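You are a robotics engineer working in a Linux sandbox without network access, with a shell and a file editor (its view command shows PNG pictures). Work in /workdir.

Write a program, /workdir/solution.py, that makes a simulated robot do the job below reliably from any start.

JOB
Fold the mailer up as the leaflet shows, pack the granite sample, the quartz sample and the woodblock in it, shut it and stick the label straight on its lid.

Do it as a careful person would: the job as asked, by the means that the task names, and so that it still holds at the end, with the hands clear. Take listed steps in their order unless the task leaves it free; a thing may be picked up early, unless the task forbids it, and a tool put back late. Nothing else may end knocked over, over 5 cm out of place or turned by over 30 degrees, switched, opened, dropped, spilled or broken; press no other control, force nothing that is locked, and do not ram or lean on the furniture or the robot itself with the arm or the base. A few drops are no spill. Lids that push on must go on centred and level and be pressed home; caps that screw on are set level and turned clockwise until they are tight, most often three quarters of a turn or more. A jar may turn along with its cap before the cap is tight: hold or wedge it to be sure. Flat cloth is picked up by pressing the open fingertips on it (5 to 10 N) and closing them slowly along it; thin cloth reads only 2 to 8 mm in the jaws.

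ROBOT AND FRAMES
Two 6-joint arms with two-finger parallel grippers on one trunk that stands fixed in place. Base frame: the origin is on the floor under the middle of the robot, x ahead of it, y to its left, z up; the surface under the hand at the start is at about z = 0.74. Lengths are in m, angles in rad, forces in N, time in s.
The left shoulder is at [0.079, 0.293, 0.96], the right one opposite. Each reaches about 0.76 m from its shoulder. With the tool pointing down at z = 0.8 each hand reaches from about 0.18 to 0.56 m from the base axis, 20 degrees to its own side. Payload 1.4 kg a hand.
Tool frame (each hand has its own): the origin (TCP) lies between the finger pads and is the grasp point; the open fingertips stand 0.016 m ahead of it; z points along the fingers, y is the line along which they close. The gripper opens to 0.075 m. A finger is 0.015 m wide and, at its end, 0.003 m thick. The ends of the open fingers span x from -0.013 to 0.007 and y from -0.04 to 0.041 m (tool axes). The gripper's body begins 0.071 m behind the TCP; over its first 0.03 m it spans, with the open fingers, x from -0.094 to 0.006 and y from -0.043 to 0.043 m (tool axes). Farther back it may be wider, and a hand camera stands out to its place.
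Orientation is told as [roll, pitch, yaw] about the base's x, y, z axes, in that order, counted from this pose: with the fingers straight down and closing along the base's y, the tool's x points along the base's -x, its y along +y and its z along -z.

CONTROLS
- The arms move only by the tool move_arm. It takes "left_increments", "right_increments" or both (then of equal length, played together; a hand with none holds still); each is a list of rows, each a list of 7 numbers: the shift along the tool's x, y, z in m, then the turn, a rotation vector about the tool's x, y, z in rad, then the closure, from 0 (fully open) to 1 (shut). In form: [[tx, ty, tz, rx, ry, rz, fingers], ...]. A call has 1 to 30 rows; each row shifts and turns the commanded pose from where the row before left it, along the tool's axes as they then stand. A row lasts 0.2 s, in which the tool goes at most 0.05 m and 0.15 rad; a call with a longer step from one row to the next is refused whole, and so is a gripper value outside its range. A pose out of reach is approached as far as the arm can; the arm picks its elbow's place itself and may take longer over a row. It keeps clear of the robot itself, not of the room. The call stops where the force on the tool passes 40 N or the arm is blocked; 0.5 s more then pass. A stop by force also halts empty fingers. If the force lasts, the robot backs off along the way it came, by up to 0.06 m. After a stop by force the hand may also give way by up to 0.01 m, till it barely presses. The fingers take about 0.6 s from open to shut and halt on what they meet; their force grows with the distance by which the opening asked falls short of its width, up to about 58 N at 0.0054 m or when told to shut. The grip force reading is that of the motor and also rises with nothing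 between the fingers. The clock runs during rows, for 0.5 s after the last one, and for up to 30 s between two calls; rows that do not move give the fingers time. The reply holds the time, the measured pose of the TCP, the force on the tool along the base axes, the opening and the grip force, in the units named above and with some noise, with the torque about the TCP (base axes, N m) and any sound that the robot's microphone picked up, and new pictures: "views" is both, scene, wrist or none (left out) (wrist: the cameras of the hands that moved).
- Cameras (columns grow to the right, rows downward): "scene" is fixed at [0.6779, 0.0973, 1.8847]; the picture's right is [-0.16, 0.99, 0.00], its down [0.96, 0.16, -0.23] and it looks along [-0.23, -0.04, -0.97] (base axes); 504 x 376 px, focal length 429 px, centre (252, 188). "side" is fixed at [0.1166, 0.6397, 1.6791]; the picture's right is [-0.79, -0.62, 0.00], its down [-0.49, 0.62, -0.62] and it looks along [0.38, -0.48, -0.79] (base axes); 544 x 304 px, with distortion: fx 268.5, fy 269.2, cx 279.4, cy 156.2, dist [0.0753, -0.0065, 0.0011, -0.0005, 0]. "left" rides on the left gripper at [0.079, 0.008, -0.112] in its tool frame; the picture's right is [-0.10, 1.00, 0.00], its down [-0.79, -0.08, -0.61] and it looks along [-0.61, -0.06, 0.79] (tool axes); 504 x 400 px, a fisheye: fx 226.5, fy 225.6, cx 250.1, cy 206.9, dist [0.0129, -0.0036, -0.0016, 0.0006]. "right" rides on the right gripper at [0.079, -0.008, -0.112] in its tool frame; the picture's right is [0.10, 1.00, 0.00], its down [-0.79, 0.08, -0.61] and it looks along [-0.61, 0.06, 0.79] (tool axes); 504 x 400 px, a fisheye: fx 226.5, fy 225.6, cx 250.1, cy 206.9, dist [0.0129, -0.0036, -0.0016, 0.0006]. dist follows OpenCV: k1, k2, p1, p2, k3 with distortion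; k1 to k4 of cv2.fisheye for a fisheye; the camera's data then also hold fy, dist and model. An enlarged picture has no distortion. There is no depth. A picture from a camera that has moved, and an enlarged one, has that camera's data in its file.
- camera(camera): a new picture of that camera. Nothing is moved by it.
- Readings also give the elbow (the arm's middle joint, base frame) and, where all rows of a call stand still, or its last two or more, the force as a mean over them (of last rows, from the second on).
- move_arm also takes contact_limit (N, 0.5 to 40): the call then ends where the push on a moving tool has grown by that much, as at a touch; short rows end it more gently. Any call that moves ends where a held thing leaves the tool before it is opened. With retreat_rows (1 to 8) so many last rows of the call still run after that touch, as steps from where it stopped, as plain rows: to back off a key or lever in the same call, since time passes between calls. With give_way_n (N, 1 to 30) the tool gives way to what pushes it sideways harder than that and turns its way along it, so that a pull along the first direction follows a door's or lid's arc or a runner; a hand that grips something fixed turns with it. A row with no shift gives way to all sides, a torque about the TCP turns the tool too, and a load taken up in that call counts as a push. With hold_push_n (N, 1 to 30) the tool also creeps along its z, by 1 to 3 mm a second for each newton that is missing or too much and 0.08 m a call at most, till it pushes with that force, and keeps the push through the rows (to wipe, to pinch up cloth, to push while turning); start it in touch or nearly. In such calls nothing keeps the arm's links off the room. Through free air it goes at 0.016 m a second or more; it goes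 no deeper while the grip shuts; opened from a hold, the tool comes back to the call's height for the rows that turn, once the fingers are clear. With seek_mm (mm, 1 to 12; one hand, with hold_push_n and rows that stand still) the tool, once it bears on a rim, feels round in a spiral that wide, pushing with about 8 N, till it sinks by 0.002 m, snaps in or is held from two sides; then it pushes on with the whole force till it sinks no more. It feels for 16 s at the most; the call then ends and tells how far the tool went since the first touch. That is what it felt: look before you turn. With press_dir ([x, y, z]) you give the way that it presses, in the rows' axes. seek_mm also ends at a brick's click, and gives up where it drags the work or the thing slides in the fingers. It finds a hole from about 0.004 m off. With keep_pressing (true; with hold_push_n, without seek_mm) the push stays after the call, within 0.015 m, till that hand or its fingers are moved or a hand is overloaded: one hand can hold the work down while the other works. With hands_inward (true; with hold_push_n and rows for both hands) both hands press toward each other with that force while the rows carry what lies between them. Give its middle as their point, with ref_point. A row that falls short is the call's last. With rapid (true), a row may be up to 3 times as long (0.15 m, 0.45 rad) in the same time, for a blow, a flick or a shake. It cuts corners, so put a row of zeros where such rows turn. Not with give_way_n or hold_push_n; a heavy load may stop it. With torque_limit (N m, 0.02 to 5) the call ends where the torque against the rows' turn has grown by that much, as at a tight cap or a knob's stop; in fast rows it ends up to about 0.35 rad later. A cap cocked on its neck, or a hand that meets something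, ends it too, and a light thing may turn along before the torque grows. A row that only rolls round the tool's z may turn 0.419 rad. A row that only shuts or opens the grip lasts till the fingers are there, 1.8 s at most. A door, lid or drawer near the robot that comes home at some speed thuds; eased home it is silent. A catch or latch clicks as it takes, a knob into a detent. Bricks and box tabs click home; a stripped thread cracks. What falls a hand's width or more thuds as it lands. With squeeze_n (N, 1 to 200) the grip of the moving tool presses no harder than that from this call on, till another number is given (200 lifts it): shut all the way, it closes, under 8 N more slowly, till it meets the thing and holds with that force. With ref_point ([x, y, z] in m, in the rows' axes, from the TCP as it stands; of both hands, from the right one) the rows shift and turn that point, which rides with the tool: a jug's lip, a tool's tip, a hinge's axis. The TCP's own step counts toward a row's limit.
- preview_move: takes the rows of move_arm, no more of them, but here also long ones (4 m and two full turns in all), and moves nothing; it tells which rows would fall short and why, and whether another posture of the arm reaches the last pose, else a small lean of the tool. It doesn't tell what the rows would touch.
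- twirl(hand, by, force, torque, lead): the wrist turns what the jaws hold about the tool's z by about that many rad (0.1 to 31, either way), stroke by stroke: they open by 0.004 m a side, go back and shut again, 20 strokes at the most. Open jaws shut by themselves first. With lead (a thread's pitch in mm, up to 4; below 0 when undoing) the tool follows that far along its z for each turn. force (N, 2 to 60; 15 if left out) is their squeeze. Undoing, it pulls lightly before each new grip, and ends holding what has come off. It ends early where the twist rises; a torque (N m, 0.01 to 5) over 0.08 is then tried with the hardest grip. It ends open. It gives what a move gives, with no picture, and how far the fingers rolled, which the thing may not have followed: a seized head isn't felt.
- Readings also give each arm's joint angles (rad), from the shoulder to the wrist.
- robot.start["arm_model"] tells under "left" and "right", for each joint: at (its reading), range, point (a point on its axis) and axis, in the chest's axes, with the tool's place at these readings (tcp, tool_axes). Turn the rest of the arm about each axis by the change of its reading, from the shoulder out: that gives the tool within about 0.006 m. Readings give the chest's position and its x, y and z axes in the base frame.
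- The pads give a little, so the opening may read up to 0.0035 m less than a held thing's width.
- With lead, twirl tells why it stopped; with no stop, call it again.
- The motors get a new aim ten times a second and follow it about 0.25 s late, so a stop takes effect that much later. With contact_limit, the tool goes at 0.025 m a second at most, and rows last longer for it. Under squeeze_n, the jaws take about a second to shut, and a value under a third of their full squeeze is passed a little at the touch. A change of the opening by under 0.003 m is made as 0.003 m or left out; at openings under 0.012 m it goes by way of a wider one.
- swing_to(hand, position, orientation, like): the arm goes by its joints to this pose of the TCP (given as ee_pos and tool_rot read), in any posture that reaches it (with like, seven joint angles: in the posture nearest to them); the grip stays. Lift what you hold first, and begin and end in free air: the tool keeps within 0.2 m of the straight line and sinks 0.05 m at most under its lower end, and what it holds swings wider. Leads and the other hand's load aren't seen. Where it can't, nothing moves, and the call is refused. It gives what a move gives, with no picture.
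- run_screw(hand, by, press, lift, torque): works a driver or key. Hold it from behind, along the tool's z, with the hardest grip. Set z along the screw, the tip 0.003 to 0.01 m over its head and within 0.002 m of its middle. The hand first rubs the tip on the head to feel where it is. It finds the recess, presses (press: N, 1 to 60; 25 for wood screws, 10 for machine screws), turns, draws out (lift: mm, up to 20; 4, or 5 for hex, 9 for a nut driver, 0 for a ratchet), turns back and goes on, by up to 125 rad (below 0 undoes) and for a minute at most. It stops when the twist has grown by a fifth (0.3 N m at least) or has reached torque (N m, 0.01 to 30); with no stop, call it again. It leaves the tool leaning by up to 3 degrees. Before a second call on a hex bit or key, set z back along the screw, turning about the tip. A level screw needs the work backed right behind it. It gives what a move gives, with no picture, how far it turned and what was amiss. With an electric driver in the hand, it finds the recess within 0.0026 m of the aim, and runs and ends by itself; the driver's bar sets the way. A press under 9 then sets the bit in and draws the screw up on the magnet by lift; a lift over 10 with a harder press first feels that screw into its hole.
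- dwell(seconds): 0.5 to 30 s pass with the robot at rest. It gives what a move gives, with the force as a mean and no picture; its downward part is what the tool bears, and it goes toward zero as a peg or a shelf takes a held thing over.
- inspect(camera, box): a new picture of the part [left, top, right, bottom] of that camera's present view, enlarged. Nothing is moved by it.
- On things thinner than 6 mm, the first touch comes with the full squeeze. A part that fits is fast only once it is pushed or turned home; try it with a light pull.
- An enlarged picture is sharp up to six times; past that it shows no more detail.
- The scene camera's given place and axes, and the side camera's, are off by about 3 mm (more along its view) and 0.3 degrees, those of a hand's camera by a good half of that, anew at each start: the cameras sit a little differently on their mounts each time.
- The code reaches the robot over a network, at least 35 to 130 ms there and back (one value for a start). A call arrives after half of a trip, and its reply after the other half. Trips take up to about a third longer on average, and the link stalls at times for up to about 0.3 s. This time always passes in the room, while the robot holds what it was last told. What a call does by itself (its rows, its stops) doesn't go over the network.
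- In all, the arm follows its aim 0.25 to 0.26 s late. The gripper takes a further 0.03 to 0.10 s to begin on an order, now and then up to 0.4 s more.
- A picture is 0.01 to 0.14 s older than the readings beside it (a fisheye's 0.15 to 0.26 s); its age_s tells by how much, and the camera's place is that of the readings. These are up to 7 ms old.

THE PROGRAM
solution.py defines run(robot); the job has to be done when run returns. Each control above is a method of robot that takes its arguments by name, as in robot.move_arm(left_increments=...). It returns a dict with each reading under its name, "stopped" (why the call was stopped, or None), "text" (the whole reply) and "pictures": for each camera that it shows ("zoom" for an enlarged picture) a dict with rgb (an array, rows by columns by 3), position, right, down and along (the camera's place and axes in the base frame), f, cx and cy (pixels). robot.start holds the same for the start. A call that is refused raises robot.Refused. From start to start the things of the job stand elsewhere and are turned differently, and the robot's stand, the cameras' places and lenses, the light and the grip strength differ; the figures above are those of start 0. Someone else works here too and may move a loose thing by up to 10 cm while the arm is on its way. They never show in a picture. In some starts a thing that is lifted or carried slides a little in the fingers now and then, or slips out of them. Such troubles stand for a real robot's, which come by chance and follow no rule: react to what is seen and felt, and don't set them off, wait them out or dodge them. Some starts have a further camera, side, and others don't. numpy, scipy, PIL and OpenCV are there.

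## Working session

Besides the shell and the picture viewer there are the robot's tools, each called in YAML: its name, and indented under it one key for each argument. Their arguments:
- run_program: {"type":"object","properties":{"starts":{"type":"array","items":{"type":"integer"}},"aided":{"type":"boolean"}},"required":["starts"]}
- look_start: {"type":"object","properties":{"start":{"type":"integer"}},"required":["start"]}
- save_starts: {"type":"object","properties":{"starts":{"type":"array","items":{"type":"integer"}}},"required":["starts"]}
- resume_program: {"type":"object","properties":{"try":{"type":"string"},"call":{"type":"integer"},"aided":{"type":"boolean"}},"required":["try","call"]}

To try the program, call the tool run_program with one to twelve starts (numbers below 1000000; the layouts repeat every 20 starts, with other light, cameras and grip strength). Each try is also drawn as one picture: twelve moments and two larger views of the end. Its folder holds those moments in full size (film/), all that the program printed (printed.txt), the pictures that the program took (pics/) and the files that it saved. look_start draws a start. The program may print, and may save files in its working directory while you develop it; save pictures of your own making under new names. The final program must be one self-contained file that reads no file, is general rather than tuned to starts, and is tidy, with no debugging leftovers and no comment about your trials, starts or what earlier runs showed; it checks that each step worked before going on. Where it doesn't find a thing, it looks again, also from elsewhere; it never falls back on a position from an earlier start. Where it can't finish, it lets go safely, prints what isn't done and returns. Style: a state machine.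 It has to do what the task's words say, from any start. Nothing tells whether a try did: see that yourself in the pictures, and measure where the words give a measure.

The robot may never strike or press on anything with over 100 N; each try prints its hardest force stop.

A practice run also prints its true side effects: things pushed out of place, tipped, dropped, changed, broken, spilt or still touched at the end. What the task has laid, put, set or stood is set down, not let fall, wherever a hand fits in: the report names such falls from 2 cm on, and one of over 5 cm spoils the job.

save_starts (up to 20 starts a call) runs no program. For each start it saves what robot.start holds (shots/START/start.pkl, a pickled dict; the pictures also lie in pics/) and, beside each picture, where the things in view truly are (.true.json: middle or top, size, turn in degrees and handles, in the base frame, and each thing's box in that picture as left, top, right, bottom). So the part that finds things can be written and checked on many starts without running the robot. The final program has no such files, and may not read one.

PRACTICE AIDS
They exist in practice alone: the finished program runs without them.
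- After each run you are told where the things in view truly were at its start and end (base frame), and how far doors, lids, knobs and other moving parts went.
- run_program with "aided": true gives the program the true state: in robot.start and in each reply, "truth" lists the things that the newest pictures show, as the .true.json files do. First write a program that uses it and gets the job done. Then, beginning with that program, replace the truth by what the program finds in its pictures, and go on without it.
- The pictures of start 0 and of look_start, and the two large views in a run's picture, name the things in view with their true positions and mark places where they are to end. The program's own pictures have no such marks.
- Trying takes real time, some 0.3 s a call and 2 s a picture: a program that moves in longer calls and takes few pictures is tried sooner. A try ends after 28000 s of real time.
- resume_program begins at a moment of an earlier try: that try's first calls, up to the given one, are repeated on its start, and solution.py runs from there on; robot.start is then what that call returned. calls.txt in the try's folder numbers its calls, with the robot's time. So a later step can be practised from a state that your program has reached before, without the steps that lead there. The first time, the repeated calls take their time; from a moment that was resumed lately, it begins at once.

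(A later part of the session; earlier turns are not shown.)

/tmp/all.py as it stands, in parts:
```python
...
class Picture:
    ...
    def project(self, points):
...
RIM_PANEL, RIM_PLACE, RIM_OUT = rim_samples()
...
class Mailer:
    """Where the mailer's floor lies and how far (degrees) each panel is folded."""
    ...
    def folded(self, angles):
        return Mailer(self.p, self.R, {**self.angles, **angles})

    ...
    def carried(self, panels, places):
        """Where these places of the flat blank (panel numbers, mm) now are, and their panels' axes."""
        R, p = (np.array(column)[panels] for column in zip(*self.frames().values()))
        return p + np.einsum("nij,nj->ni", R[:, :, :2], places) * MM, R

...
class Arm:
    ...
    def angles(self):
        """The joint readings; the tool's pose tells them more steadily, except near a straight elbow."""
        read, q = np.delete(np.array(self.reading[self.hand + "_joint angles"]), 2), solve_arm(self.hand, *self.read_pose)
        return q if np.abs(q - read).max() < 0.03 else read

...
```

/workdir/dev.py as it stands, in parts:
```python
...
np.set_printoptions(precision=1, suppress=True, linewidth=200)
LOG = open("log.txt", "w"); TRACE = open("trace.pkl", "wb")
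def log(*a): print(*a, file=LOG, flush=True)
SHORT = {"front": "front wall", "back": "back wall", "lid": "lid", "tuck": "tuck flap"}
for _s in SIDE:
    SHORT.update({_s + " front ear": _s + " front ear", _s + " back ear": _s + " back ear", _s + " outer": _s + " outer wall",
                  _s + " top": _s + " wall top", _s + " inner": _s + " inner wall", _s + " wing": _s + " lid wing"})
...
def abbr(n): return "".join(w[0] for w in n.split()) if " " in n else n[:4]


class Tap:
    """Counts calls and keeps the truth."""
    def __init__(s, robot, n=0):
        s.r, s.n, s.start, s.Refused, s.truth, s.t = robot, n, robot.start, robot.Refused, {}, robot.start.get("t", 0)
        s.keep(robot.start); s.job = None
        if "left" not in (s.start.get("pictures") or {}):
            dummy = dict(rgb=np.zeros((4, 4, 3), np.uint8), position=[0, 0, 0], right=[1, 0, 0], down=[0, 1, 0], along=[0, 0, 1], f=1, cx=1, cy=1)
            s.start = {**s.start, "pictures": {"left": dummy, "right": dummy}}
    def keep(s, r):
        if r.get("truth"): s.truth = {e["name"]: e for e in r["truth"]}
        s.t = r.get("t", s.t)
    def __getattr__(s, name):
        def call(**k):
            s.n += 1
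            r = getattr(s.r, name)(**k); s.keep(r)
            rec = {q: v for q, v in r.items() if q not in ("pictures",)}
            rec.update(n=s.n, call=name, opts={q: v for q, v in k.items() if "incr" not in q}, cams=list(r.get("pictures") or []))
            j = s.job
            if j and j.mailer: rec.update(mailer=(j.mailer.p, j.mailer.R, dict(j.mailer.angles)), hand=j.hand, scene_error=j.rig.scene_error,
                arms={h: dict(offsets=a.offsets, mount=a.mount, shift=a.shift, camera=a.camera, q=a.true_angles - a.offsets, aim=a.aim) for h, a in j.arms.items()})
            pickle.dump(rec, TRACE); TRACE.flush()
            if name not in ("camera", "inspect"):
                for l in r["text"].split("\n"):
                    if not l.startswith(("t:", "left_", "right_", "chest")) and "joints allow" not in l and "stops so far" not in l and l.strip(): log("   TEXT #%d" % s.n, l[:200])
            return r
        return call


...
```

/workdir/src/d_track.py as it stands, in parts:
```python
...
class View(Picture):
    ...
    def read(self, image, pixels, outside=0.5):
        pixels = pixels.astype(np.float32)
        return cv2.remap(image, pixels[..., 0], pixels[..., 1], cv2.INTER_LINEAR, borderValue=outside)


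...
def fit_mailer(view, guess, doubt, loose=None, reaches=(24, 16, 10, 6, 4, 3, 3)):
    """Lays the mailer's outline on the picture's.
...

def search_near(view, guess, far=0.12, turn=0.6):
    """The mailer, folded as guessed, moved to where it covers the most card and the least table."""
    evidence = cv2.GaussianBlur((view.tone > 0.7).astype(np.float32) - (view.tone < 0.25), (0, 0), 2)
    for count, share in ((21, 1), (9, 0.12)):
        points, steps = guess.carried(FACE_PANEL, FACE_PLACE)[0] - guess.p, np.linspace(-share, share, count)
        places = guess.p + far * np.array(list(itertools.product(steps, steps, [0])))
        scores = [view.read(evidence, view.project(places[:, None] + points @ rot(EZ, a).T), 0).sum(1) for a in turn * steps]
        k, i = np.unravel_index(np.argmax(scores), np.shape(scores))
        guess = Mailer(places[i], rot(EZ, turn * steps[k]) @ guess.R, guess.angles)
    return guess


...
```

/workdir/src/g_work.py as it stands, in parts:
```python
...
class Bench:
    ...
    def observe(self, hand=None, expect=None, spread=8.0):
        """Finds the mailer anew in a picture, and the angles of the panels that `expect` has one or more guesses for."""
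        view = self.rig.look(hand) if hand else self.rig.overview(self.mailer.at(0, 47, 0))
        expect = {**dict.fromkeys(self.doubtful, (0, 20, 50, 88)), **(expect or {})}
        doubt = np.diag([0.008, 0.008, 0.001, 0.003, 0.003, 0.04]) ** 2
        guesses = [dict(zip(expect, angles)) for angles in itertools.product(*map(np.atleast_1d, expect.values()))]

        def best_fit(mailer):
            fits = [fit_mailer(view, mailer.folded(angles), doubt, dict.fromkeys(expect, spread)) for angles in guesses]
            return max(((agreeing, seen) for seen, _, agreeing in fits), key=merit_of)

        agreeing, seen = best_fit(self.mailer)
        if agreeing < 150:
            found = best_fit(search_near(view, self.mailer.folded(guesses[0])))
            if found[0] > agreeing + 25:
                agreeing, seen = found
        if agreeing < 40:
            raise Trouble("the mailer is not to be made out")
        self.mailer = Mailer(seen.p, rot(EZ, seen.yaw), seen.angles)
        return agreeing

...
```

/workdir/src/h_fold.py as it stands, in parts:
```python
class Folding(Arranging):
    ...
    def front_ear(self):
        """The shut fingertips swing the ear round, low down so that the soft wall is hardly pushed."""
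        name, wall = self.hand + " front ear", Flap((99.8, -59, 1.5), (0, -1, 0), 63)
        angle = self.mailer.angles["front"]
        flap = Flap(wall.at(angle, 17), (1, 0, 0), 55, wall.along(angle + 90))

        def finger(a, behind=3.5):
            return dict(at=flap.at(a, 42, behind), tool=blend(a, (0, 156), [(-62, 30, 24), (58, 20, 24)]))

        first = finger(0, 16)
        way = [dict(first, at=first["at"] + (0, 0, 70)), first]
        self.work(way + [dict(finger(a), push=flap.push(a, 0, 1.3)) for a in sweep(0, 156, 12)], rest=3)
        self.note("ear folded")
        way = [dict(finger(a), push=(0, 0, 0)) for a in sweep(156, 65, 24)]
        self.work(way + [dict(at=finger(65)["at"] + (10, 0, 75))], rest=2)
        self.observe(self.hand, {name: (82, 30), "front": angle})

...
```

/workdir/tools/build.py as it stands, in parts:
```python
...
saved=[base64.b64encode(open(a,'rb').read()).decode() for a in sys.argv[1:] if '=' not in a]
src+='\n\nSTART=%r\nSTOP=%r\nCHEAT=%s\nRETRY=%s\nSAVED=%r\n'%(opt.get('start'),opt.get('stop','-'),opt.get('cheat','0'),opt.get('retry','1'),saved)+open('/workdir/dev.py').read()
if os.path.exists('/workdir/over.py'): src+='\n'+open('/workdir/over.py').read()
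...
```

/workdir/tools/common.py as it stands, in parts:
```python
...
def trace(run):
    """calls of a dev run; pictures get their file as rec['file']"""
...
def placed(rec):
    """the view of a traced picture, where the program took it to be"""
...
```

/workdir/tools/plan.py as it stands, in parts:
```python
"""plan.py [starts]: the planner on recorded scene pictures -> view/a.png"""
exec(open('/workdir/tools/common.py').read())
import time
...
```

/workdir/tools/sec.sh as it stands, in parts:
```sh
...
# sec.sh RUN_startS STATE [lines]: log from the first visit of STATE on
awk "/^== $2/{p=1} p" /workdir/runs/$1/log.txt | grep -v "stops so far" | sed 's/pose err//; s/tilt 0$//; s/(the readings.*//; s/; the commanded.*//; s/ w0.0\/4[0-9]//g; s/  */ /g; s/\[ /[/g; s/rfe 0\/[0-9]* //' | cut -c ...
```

```bash
cd /workdir && cp -r src old/src_ctx12 && python3 - <<'EOF'
import re
def sub(f,a,b,n=1):
    s=open(f).read();assert s.count(a)>=1,(f,a);open(f,'w').write(s.replace(a,b) if n==0 else s.replace(a,b,n))
sub('src/d_track.py','''def search_near(''','''def gainsaying(view, mailer):
    """How many points just inside the mailer's outline fall on bare table."""
    points = mailer.carried(RIM_PANEL, RIM_PLACE - 4 * RIM_OUT)[0]
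    return int((view.read(view.tone, view.project(points)) < 0.15).sum())


def search_near(''')
sub('src/g_work.py','''            return max(((agreeing, seen) for seen, _, agreeing in fits), key=merit_of)
''','''            return max(((agreeing - gainsaying(view, seen) - 10 * (k > 0), seen) for k, (seen, _, agreeing) in enumerate(fits)), key=merit_of)
''')
sub('src/g_work.py','''"""Finds the mailer anew in a picture, and the angles of the panels that `expect` has one or more guesses for."""''','''"""Finds the mailer anew in a picture, and the angles of the panels that `expect` has guesses for, the likeliest first."""''')
EOF
cat > /tmp/ob.py <<'EOF'
exec(open('/workdir/tools/common.py').read())
import re
exec(open('/workdir/dev.py').read().split('class Tap')[0].replace('LOG = open("log.txt", "w"); TRACE = open("trace.pkl", "wb")',''))
doubt=np.diag([0.008,0.008,0.001,0.003,0.003,0.04])**2
def test(run,n,name,gs):
    tr=TR.setdefault(run,None) or trace(run);TR[run]=tr;r=tr[n];v=placed(r);m=Mailer(*r['mailer'])
    T={k:e['now'] for k,t in SHORT.items() for e in r['truth'] if e['name']=='mailer '+t}
    m=m.folded({k:a for k,a in T.items() if 'front ear' in k and k!=name})
    out=[]
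    for g in gs:
        s,_,a=fit_mailer(v,m.folded({name:g}),doubt,{name:8});out.append('%d->%.0f %d-%d'%(g,s.angles[name],a,gainsaying(v,s)))
    print(run,n,abbr(name),'true %.0f'%T.get(name,-99),' | '.join(out))
TR={}
for d in sorted(glob.glob('/workdir/runs/056*')):
    L=open(d+'/log.txt').read().split('\n');k=0
    for a,b in zip(L,L[1:]):
        m=re.match(r'  look #(\d+) (\w+)',b)
        if m and a.startswith('ear folded') and k<3: k+=1;test(os.path.basename(d),int(m[1]),m[2]+' front ear',(82,40,10))
        if m and a.startswith('== first_side'): test(os.path.basename(d),int(m[1]),'back',(90,70,45,22))
for run in ('038_start2','039_start2'):
    L=open('/workdir/runs/%s/log.txt'%run).read().split('\n')
    for a,b in zip(L,L[1:]):
        m=re.match(r'  look #(\d+) (\w+)',b)
        if m and a.startswith(('== first_side','== second_side')): test(run,int(m[1]),'back',(90,70,45,22))
EOF
python3 /tmp/ob.py
```

```text
056_start22 94 rfe true 82 82->82 413-14 | 40->40 417-14 | 10->10 418-14
056_start22 109 rfe true 87 82->85 420-4 | 40->40 420-4 | 10->10 420-4
056_start22 132 lfe true 84 82->82 387-0 | 40->40 389-0 | 10->10 389-0
056_start23 77 rfe true 79 82->82 416-15 | 40->40 416-15 | 10->10 416-15
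056_start23 100 lfe true 83 82->82 376-0 | 40->40 376-0 | 10->10 376-0
056_start23 115 lfe true 86 82->83 378-0 | 40->41 383-0 | 10->10 384-0
056_start25 123 rfe true 81 82->82 372-13 | 40->40 372-13 | 10->10 372-13
056_start25 138 rfe true 86 82->82 386-0 | 40->40 385-0 | 10->10 385-0
056_start25 161 lfe true 83 82->82 371-0 | 40->40 371-0 | 10->10 371-0
056_start25 275 back true 31 90->89 122-54 | 70->69 123-40 | 45->31 211-0 | 22->31 214-0
056_start27 152 rfe true 83 82->82 400-10 | 40->42 400-10 | 10->10 403-10
056_start27 167 rfe true 88 82->84 415-0 | 40->40 418-0 | 10->10 418-0
056_start27 182 rfe true 92 82->82 446-0 | 40->40 451-0 | 10->10 451-0
038_start2 222 back true 88 90->89 135-0 | 70->85 123-12 | 45->46 105-117 | 22->22 106-246
038_start2 249 back true -99 90->88 168-0 | 70->88 159-0 | 45->45 129-81 | 22->22 129-198
```

```bash
cd /workdir; wc -l src/*.py dev.py; ls tools
```

```text
   107 src/a_kin.py
    55 src/b_cam.py
   132 src/c_model.py
   150 src/d_track.py
   150 src/d_u_things.py
   336 src/e_rig.py
   142 src/g_work.py
   310 src/g_x_arrange.py
   292 src/h_fold.py
    51 src/i_pack.py
    99 src/j_lid.py
    99 src/k_label.py
    49 src/l_run.py
   144 dev.py
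  2116 total
body.py
build.py
cal.py
common.py
dry.py
geo.py
layouts.py
lg.sh
mont.py
plan.py
pose.py
sec.sh
see.py
swept.py
tr.sh
```

```bash
cd /workdir; cat src/e_rig.py
```

```text
TIP = 0.016
OPEN = 0.075
STIFFNESS = np.array([88.0, 78.0, 82.0, 10.5, 10.2, 10.5])
FLEX = np.array([0.0026, 0.0007, 0.0013, 0.007, 0.008, 0.0126])
FRICTION = np.radians([0.15, 0.4, 0.45, 0.35, 0.2, 0.15])
NO_PUSH = np.zeros(3)


class Trouble(Exception):
    """A step could not be carried out as planned."""


def cross_matrix(v):
    return np.cross(np.eye(3), v)


def hand_skin():
    """Points on the hand (tool frame, fingers shut), and which finger's opening moves each of them."""
    points = [(x, side * y, h, side) for h, back, thick in ((0, 5, 2), (12, 16, 5), (30, 33, 9), (52, 54, 19), (68, 94, 26))
              for x in np.linspace(-back, 7, 2 + back // 18) for y in (0, thick) for side in (-1, 1)]
    points += [(x, y, h, 0) for x in np.linspace(-96, 7, 6) for y in np.linspace(-43, 43, 5) for h in (80, 105)]
    points += [(30 * c - 44, 30 * s, h, 0) for c, s in map(cos_sin, range(0, 360, 45)) for h in (125, 145, 165)]
    points += [(*(18 * unit(way) + (86, 0, 137)), 0) for way in itertools.product((-1, 0, 1), repeat=3) if any(way)]
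    points += [(x, 0, 137, 0) for x in (10, 30, 50)]
    points = np.array(points, float)
    return np.c_[points[:, :2] * MM, TIP - points[:, 2] * MM], points[:, 3]


SKIN, SKIN_FINGER = hand_skin()
TRUNK = Box((0, 0, 0), (0.328, 0.8, 0.09), 0.785)


def skin_at(p, R, gap):
    return p + (SKIN + np.outer(SKIN_FINGER, EY) * gap / 2) @ R.T


class Arm:
    """One arm: how it truly stands for its readings, and what to command for a wanted pose and push.

    An aim is a dict: `at`, the place of the fingertips (of one of them with `pad` = +-1); `tool`, the tool's axes;
    `gap`, the opening; `push`, the force that the tips are to exert."""

    def __init__(self, hand, reading):
        self.hand = hand
        self.home = solve_arm(hand, np.array([0.38, 0.3 * SIDE[hand], 0.85]), DOWN)
        self.set_errors(np.zeros(15))
        self.reading, self.aim = reading, {"pad": 0, "push": NO_PUSH, "gap": reading[hand + "_width"]}
        self.let_be()
        (p, R), camera = self.commanded, Picture(reading["pictures"][hand])
        self.camera = R.T @ (camera.position - p), camera.axes @ R

    def set_errors(self, errors):
        """The joints' offsets, the camera's shift and turn on its mount, and the tool's shift at the home pose."""
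        self.offsets, self.mount = errors[:6], errors[6:12]
        self.shift = errors[12:] + chain(self.hand, self.home)[2] - chain(self.hand, self.home + self.offsets)[2]

    def let_be(self):
        """Takes the present pose as the commanded one, as the robot does after a stop."""
        self.commanded = self.read_pose
        self.aim = {**self.aim, "at": self.tip, "tool": self.pose[1], "push": NO_PUSH}
        self.drag = np.zeros(6)

    @property
    def read_pose(self):
        return np.array(self.reading[self.hand + "_ee_pos"]), from_rpy(self.reading[self.hand + "_tool_rot"])

    @property
    def angles(self):
        """The joint readings; the tool's pose tells them more steadily, except near a straight elbow."""
        read, q = np.delete(np.array(self.reading[self.hand + "_joint angles"]), 2), solve_arm(self.hand, *self.read_pose)
        return q if np.abs(q - read).max() < 0.03 else read

    @property
    def width(self):
        return self.reading[self.hand + "_width"]

    @property
    def push(self):
        return -np.array(self.reading.get(self.hand + "_mean force", self.reading[self.hand + "_wrist_force"]))

    @property
    def true_angles(self):
        points, axes, p, _ = chain(self.hand, self.angles)
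        load = self.push if np.any(self.aim["push"]) else NO_PUSH
        return self.angles + self.offsets - FLEX * (np.cross(axes, p - points) @ load)

    @property
    def pose(self):
        _, _, p, R = chain(self.hand, self.true_angles)
        return p + self.shift, R

    @property
    def tip(self):
        p, R = self.pose
        return p + R @ self.tip_offset(self.aim)

    @staticmethod
    def tip_offset(aim):
        return np.array([0, aim["pad"] * aim["gap"] / 2, TIP])

    def tcp(self, aim):
        return aim["at"] - aim["tool"] @ self.tip_offset(aim), aim["tool"]

    def joints(self, aim):
        p, R = self.tcp(aim)
        return solve_arm(self.hand, p - self.shift, R)

    def wanted(self, aim):
        """The joint angles to command for an aim, with the joints' offsets and their give under its push allowed for."""
        q = self.joints(aim)
        points, axes, _, _ = chain(self.hand, q)
        torque = np.cross(axes, aim["at"] - self.shift - points) @ aim.get("push", NO_PUSH)
        return q - self.offsets + torque * (1 / STIFFNESS + FLEX)

    def off_trunk(self, aim):
        """How far (m) the commanded hand stays from the robot's trunk, to which the robot lets nothing come near."""
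        return TRUNK.distance(skin_at(*chain(self.hand, self.wanted(aim))[2:], aim["gap"])).min()

    def eased(self, aim):
        """The aim with the tool turned about its tips just so far that it stays off the joints' stops and the trunk."""
        def room(turned):
            p, R = self.tcp(turned)
            return min(margin(self.hand, p - self.shift, R, self.offsets) - 0.04, 6 * (self.off_trunk(turned) - 0.005))

        for _ in range(40):
            if room(aim) > 0:
                break
            aim = max(({**aim, "tool": aim["tool"] @ rot(axis, turn)} for axis in np.eye(3) for turn in (-0.01, 0.01)), key=room)
        return aim

    def steps(self, way):
        """The aims of a way, one for each row. `pace` (m) and `rows` in a waypoint slow its stretch down."""
        a, out = self.aim, []
        for point in way:
            b = {key: point.get(key, a[key]) for key in a}
            a = {**a, "pad": b["pad"], "at": self.tcp(a)[0] + a["tool"] @ self.tip_offset({**a, "pad": b["pad"]})}
            b["at"] = point.get("at", a["at"])
            turn = rotvec(a["tool"].T @ b["tool"])
            if np.linalg.norm(turn) > 2:
                turn = max(turn, turn - 2 * math.pi * unit(turn), key=lambda t: margin(
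                    self.hand, (self.tcp(a)[0] + self.tcp(b)[0]) / 2, a["tool"] @ from_rotvec(t / 2)))
            first, last = self.joints(a), self.joints(b)
            count = math.ceil(max(point.get("rows", 1), np.linalg.norm(b["at"] - a["at"]) / point.get("pace", 0.03),
                                  np.linalg.norm(turn) / 0.12, np.linalg.norm(b["push"] - a["push"]) / 6,
                                  np.abs(last - first).max() / 0.14,
                                  abs(b["gap"] - a["gap"]) / 0.025) - 1e-9)
            for t in np.arange(1, count + 1) / count:
                out.append({**{key: a[key] + (b[key] - a[key]) * t for key in ("at", "gap", "push")},
                            "tool": a["tool"] @ from_rotvec(turn * t), "pad": b["pad"]})
            a = b
        return out

    def leeway(self, aim, boxes=()):
        """How far (m) the arm stays from the boxes and the trunk at this aim; ten degrees to a joint's stop count as 0.01."""
        room = margin(self.hand, *self.tcp(aim)) / 17.5
        if room <= 0:
            return room
        points, radii = self.bulk(aim)
        return min(room, self.off_trunk(aim), *((box.distance(points) - radii).min() for box in (TRUNK, *boxes)))

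    def bulk(self, aim):
        """The centres and radii of balls that stand for the hand and the forearm."""
        joints = chain(self.hand, self.joints(aim))[0]
        points = np.r_[np.linspace(joints[2], joints[3], 6), joints[4:], skin_at(*self.tcp(aim), aim["gap"])]
        return points, np.where(np.arange(len(points)) < 8, 0.045, 0)

    def commands(self, aims):
        """The poses to command for these aims, with the joints' friction allowed for."""
        out, drag = [], self.drag
        last = self.joints(self.aim)
        for aim in map(self.eased, aims):
            q = self.joints(aim)
            if q[2] < 0.1:
                raise Trouble(f"the {self.hand} hand does not reach there")
            drag = np.clip(drag + (q - last) / 0.006, -1, 1)
            wanted = self.wanted(aim) + drag * FRICTION
            out.append((chain(self.hand, np.clip(wanted, Q_LOW + 0.03, Q_HIGH - 0.03))[2:], drag, aim))
            last = q
        return out

    def place_view(self, view, q):
        """Puts a hand camera's view where it truly was at these joint readings; returns how the errors move it."""
        points, axes, p, R = chain(self.hand, q + self.offsets)
        place = p + R @ (self.camera[0] + self.mount[:3])
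        view.position, view.axes = place + self.shift, self.camera[1] @ from_rotvec(self.mount[3:]).T @ R.T
        home_points, home_axes, home, _ = chain(self.hand, self.home + self.offsets)
        moves = np.cross(axes, place - points) - np.cross(home_axes, home - home_points)
        return np.block([[moves.T, R, np.zeros((3, 3)), np.eye(3)], [axes.T, np.zeros((3, 3)), R, np.zeros((3, 3))]])


class Rig:
    """The robot's two arms and its cameras, all in the true base frame."""

    def __init__(self, robot):
        self.robot = robot
        self.arms = {hand: Arm(hand, robot.start) for hand in SIDE}
        self.scene_error = np.zeros(6)
        self.scene = None
        self.clicks = 0

    def take(self, reading):
        self.clicks += str(reading.get("heard")).count("click")
        for arm in self.arms.values():
            arm.reading = reading

    def rows_for(self, aims):
        """The robot's rows for the hands' aims: for each hand the numbers, the commanded pose, the drag and the aim."""
        rows, poses = [], {hand: self.arms[hand].commanded for hand in aims}
        for plan in zip(*(self.arms[hand].commands(a) for hand, a in aims.items())):
            plan = dict(zip(aims, plan))
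            steps = {hand: (plan[hand][0][0] - p, rotvec(R.T @ plan[hand][0][1])) for hand, (p, R) in poses.items()}
            parts = 1 + int(max(max(np.linalg.norm(s) / 0.049, np.linalg.norm(t) / 0.148) for s, t in steps.values()))
            for _ in range(parts):
                row = {}
                for hand, (shift, turn) in steps.items():
                    (p, R), (_, drag, aim) = poses[hand], plan[hand]
                    poses[hand] = p + shift / parts, R @ from_rotvec(turn / parts)
                    numbers = [*(R.T @ shift / parts), *(turn / parts), np.clip(1 - aim["gap"] / OPEN, 0, 1)]
                    row[hand] = [float(n) for n in numbers], poses[hand], drag, aim
                rows.append(row)
        return rows

    def move(self, ways, rest=0, carrying=False, **options):
        """Plays the hands' ways together, then `rest` rows that stand still. Returns False if it was stopped.

        Card that passes out of the jaws stops the robot as a lost load does; unless `carrying`, the move goes on."""
        aims = {hand: self.arms[hand].steps(way) for hand, way in ways.items()}
        count = max(map(len, aims.values())) + rest
        rows = self.rows_for({hand: a + a[-1:] * (count - len(a)) for hand, a in aims.items()})
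        while rows:
            size = math.ceil(len(rows) / math.ceil(len(rows) / 30))
            chunk, rows = rows[:size], rows[size:]
            try:
                reply = self.robot.move_arm(**{h + "_increments": [r[h][0] for r in chunk] for h in chunk[0]}, **options)
            except self.robot.Refused as refusal:
                raise Trouble(f"a move was refused: {refusal}")
            self.take(reply)
            lost = re.search(r"row (\d+).*left the tool", reply["text"])
            if lost and not carrying:
                rows = chunk[min(int(lost[1]), len(chunk) - 1):] + rows
                for arm in self.arms.values():
                    arm.commanded = arm.read_pose
                rows = self.rows_for({hand: [row[hand][3] if hand in row else arm.aim for row in rows]
                                      for hand, arm in self.arms.items()})
                continue
            for hand, (_, *state) in chunk[-1].items():
                self.arms[hand].commanded, self.arms[hand].drag, self.arms[hand].aim = state
            if reply["stopped"] or "out of reach" in reply["text"]:
                for hand in SIDE if reply["stopped"] else chunk[0]:
                    self.arms[hand].let_be()
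                return False
        return True

    def go(self, ways, rest=0, **options):
        """A move that has to run to its end."""
        if not self.move(ways, rest, **options):
            raise Trouble("a move was stopped on its way")

    def wait(self, seconds):
        self.take(self.robot.dwell(seconds=seconds))

    def snap(self, hand):
        """A picture of a hand's camera, taken with the arm at rest, and the joint readings that place it."""
        arm = self.arms[hand]
        for _ in range(3):
            (p, R), view = arm.read_pose, View(self.robot.camera(camera=hand)["pictures"][hand])
            if np.linalg.norm(p + R @ arm.camera[0] - view.position) < 0.004:
                break
            self.wait(0.6)
        return view, arm.true_angles - arm.offsets

    def look(self, hand):
        view, q = self.snap(hand)
        self.arms[hand].place_view(view, q)
        return view

    def place_scene(self, view):
        view.position = view.nominal[0] + self.scene_error[:3]
        view.axes = view.nominal[1] @ from_rotvec(self.scene_error[3:]).T
        return view

    def overview(self, around=None, half=0.3):
        """A picture of the scene camera, enlarged around a place if one is given."""
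        if around is None or self.scene is None:
            view = self.scene = View(self.robot.camera(camera="scene")["pictures"]["scene"])
        else:
            height, width = self.scene.red.shape
            size = half * self.scene.f[0] / np.linalg.norm(around - self.scene.position) * np.array([width / height, 1])
            middle = self.scene.project(around)
            box = np.clip(np.r_[middle - size, middle + size], 0, [width, height] * 2)
            view = View(self.robot.inspect(camera="scene", box=[int(b) for b in box])["pictures"]["zoom"])
        view.nominal = view.position, view.axes
        return self.place_scene(view)

    def calibrate(self, shots, scene, blank):
        """Finds the arms' and the cameras' errors from pictures of the flat blank.

        Returns the blank and how many pictures the worse of the two hands has added."""
        arm_spread = np.r_[np.radians([0.7, 0.6, 0.7, 2.8, 2.2, 2.4]), [0.0016] * 3, [0.003] * 3, [0.003] * 3]
        prior = np.diag(1 / np.r_[arm_spread, arm_spread, [0.003] * 3, [0.004] * 3, 0.03, 0.03, 0.1] ** 2)
        noise = np.diag([0.0008] * 3 + [0.003] * 3) ** 2
        x, doubt, used = np.zeros(39), np.linalg.inv(prior), []
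        start = np.array([*blank.p[:2], blank.yaw])
        for searches in ([(40, 28, 18, 12, 8, 5, 3), (16, 10, 6, 4, 3)], [(24, 14, 8, 5, 3), (8, 5, 3)], [(6, 4, 3, 3)]):
            knowledge, pull, used = prior.copy(), -prior @ x, []
            for hand, view, q in [("scene", scene, None)] + shots:
                H = np.zeros((6, 39))
                if hand == "scene":
                    self.place_scene(view)
                    H[:, 30:36] = np.eye(6)
                else:
                    first = 15 * list(SIDE).index(hand)
                    H[:, first:first + 15] = self.arms[hand].place_view(view, q)
                H[:3] -= cross_matrix(blank.p - view.position) @ H[3:]
                H = -H
                H[[0, 1, 5], [36, 37, 38]] = 1
                spread = H @ doubt @ H.T + noise
                seen, told, agreeing = max((fit_mailer(view, blank, 4 * spread, reaches=r) for r in searches),
                                           key=lambda fit: fit[2])
                miss = np.r_[seen.p - blank.p, rotvec(seen.R @ blank.R.T)]
                blur = np.linalg.inv(told + np.eye(6))
                if agreeing >= 130:
                    weight = np.linalg.inv(blur + noise) / (1 + miss @ np.linalg.solve(blur + spread, miss) / 20)
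                    knowledge += H.T @ weight @ H
                    pull += H.T @ weight @ miss
                    used.append(hand)
            doubt = np.linalg.inv(knowledge)
            x = x + doubt @ pull
            for arm, errors in zip(self.arms.values(), (x[:15], x[15:30])):
                arm.set_errors(errors)
            self.scene_error = x[30:36]
            blank = Mailer.lying(*(start + x[36:]))
        for arm in self.arms.values():
            arm.aim = {**arm.aim, "at": arm.tip, "tool": arm.pose[1]}
        return blank, min(used.count(hand) for hand in SIDE)
```

```bash
cd /workdir; cat src/g_work.py
```

```text
BERTHS = (-52, 0, 52)
OTHER = {"left": "right", "right": "left"}
SHOULDER = {hand: np.array([0.06, 0.3 * s, 0.96]) for hand, s in SIDE.items()}


def misplacement(mailer, goal):
    """How far the mailer is from a pose, in units of 8 mm and 3 degrees."""
    return max(abs(wrap(goal.yaw - mailer.yaw)) / 0.05, np.linalg.norm((goal.p - mailer.p)[:2]) / 0.008)


class Flap:
    """A panel that turns about its crease, from `out` toward `up`; all in the mailer's frame (mm, degrees, N)."""

    def __init__(self, crease, out, length, up=(0, 0, 1)):
        self.crease, self.out, self.up = np.array(crease, float), np.array(out, float), np.array(up, float)
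        self.length = length

    def along(self, angle):
        c, s = cos_sin(angle)
        return self.out * c + self.up * s

    def at(self, angle, radius, behind=0.0):
        return self.crease + self.along(angle) * radius - self.along(angle + 90) * behind

    def push(self, angle, inward, onward):
        return self.along(angle + 90) * onward - self.along(angle) * inward


def hand_up(pose):
    """The way from the fingertips to the wrist in the mailer's frame."""
    return -(rot(EZ, math.pi / 2) @ tool(*pose))[:, 2]


def blend(x, marks, values):
    return np.array([np.interp(x, marks, column) for column in zip(*values)])


def sweep(first, last, step):
    return np.linspace(first, last, math.ceil(abs(last - first) / step) + 1)


def land(u, v, z=CARD, push=4.0, over=110.0, **aim):
    """The way down onto a level surface, ending with a push on it."""
    return [dict(at=(u, v, over), push=(0, 0, 0), **aim), dict(at=(u, v, z + 14)), dict(at=(u, v, z - 1), pace=4),
            dict(push=(0, 0, -push))]


class Bench:
    """Moves and looks in the mailer's own frame.

    Ways are written for the right hand as the one that acts and the left as its helper, in mm, degrees and N,
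    with the tool as (heading, tilt, lean) and a heading of 0 toward the lid. For the left hand they are mirrored."""

    def __init__(self, robot):
        self.rig = Rig(robot)
        self.arms = self.rig.arms
        self.mailer = self.station = None
        self.hand = "right"
        self.in_work, self.doubtful = (), ()
        self.blocks, self.berths = [], list(BERTHS)

    def to_base(self, point):
        flip, out = np.array([-SIDE[self.hand], 1, 1]), dict(point)
        if "at" in point:
            out["at"] = self.mailer.at(*flip * point["at"])
        if "push" in point:
            out["push"] = self.mailer.R @ (flip * point["push"])
        if "tool" in point:
            R = point["tool"] if np.ndim(point["tool"]) == 2 else tool(*point["tool"])
            mirror = np.diag([1, flip[0], 1])
            out["tool"] = self.mailer.R @ rot(EZ, math.pi / 2) @ mirror @ R @ mirror
        for key, factor in (("pad", int(flip[0])), ("gap", MM), ("pace", MM)):
            if key in point:
                out[key] = point[key] * factor
        return out

    def ways(self, act, helper):
        return {hand: [self.to_base(p) for p in way]
                for hand, way in ((self.hand, act), (OTHER[self.hand], helper)) if way}

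    def work(self, act=(), helper=(), rest=0, **options):
        self.rig.go(self.ways(act, helper), rest, **options)

    def place_of(self, hand):
        """Where a hand's fingertips are, as the ways name places."""
        return (self.arms[hand].tip - self.mailer.p) @ self.mailer.R / MM * (-SIDE[self.hand], 1, 1)

    def aim_of(self, hand):
        return (self.arms[hand].aim["at"] - self.mailer.p) @ self.mailer.R / MM * (-SIDE[self.hand], 1, 1)

    def lift_off(self, hand, height=110.0):
        """The way straight up from wherever the hand is."""
        u, v, z = self.aim_of(hand)
        return [dict(push=(0, 0, 0)), dict(at=(u, v, max(z, height)))]

    def press_on(self, hand, spot, push, pose):
        """Sets a hand's shut fingertips down on a narrow spot; what it misses from just above is made up for."""
        role, spot = "act" if hand == self.hand else "helper", np.array(spot, float)
        over = dict(at=(*spot[:2], max(self.aim_of(hand)[2], spot[2] + 15)), tool=pose, gap=0, pad=0, push=(0, 0, 0))
        self.work(**{role: [over, dict(at=spot + (0, 0, 10), pace=15)]}, rest=2)
        spot -= (self.place_of(hand) - self.aim_of(hand)) * (1, 1, 0)
        self.work(**{role: [dict(at=spot - (0, 0, 1), pace=4), dict(push=(0, 0, -push), rows=3)]}, rest=2)

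    def park(self, *hands):
        """Takes hands up and back to their own sides, out of the scene camera's way."""
        ways = {}
        for hand in hands:
            at = self.arms[hand].aim["at"]
            ways[hand] = [dict(push=NO_PUSH), dict(at=np.r_[at[:2], max(at[2], 0.88)], pace=0.04),
                          dict(at=np.array([0.21, 0.46 * SIDE[hand], 0.93]), tool=tool(40 * SIDE[hand]), pad=0, pace=0.04)]
        self.rig.go(ways)

    def observe(self, hand=None, expect=None, spread=8.0):
        """Finds the mailer anew in a picture, and the angles of the panels that `expect` has guesses for, the likeliest first."""
        view = self.rig.look(hand) if hand else self.rig.overview(self.mailer.at(0, 47, 0))
        expect = {**dict.fromkeys(self.doubtful, (0, 20, 50, 88)), **(expect or {})}
        doubt = np.diag([0.008, 0.008, 0.001, 0.003, 0.003, 0.04]) ** 2
        guesses = [dict(zip(expect, angles)) for angles in itertools.product(*map(np.atleast_1d, expect.values()))]

        def best_fit(mailer):
            fits = [fit_mailer(view, mailer.folded(angles), doubt, dict.fromkeys(expect, spread)) for angles in guesses]
            return max(((agreeing - gainsaying(view, seen) - 10 * (k > 0), seen) for k, (seen, _, agreeing) in enumerate(fits)), key=merit_of)

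        agreeing, seen = best_fit(self.mailer)
        if agreeing < 150:
            found = best_fit(search_near(view, self.mailer.folded(guesses[0])))
            if found[0] > agreeing + 25:
                agreeing, seen = found
        if agreeing < 40:
            raise Trouble("the mailer is not to be made out")
        self.mailer = Mailer(seen.p, rot(EZ, seen.yaw), seen.angles)
        return agreeing

    def angle(self, part):
        """How far a panel is folded; of a pair, the one on the acting hand's side."""
        return self.mailer.angles[part if part in PANELS else f"{self.hand} {part}"]

    def require(self, name, least):
        if self.mailer.angles[name] < least:
            raise Trouble(f"the {name} panel is folded by {self.mailer.angles[name]:.0f} degrees only")
```

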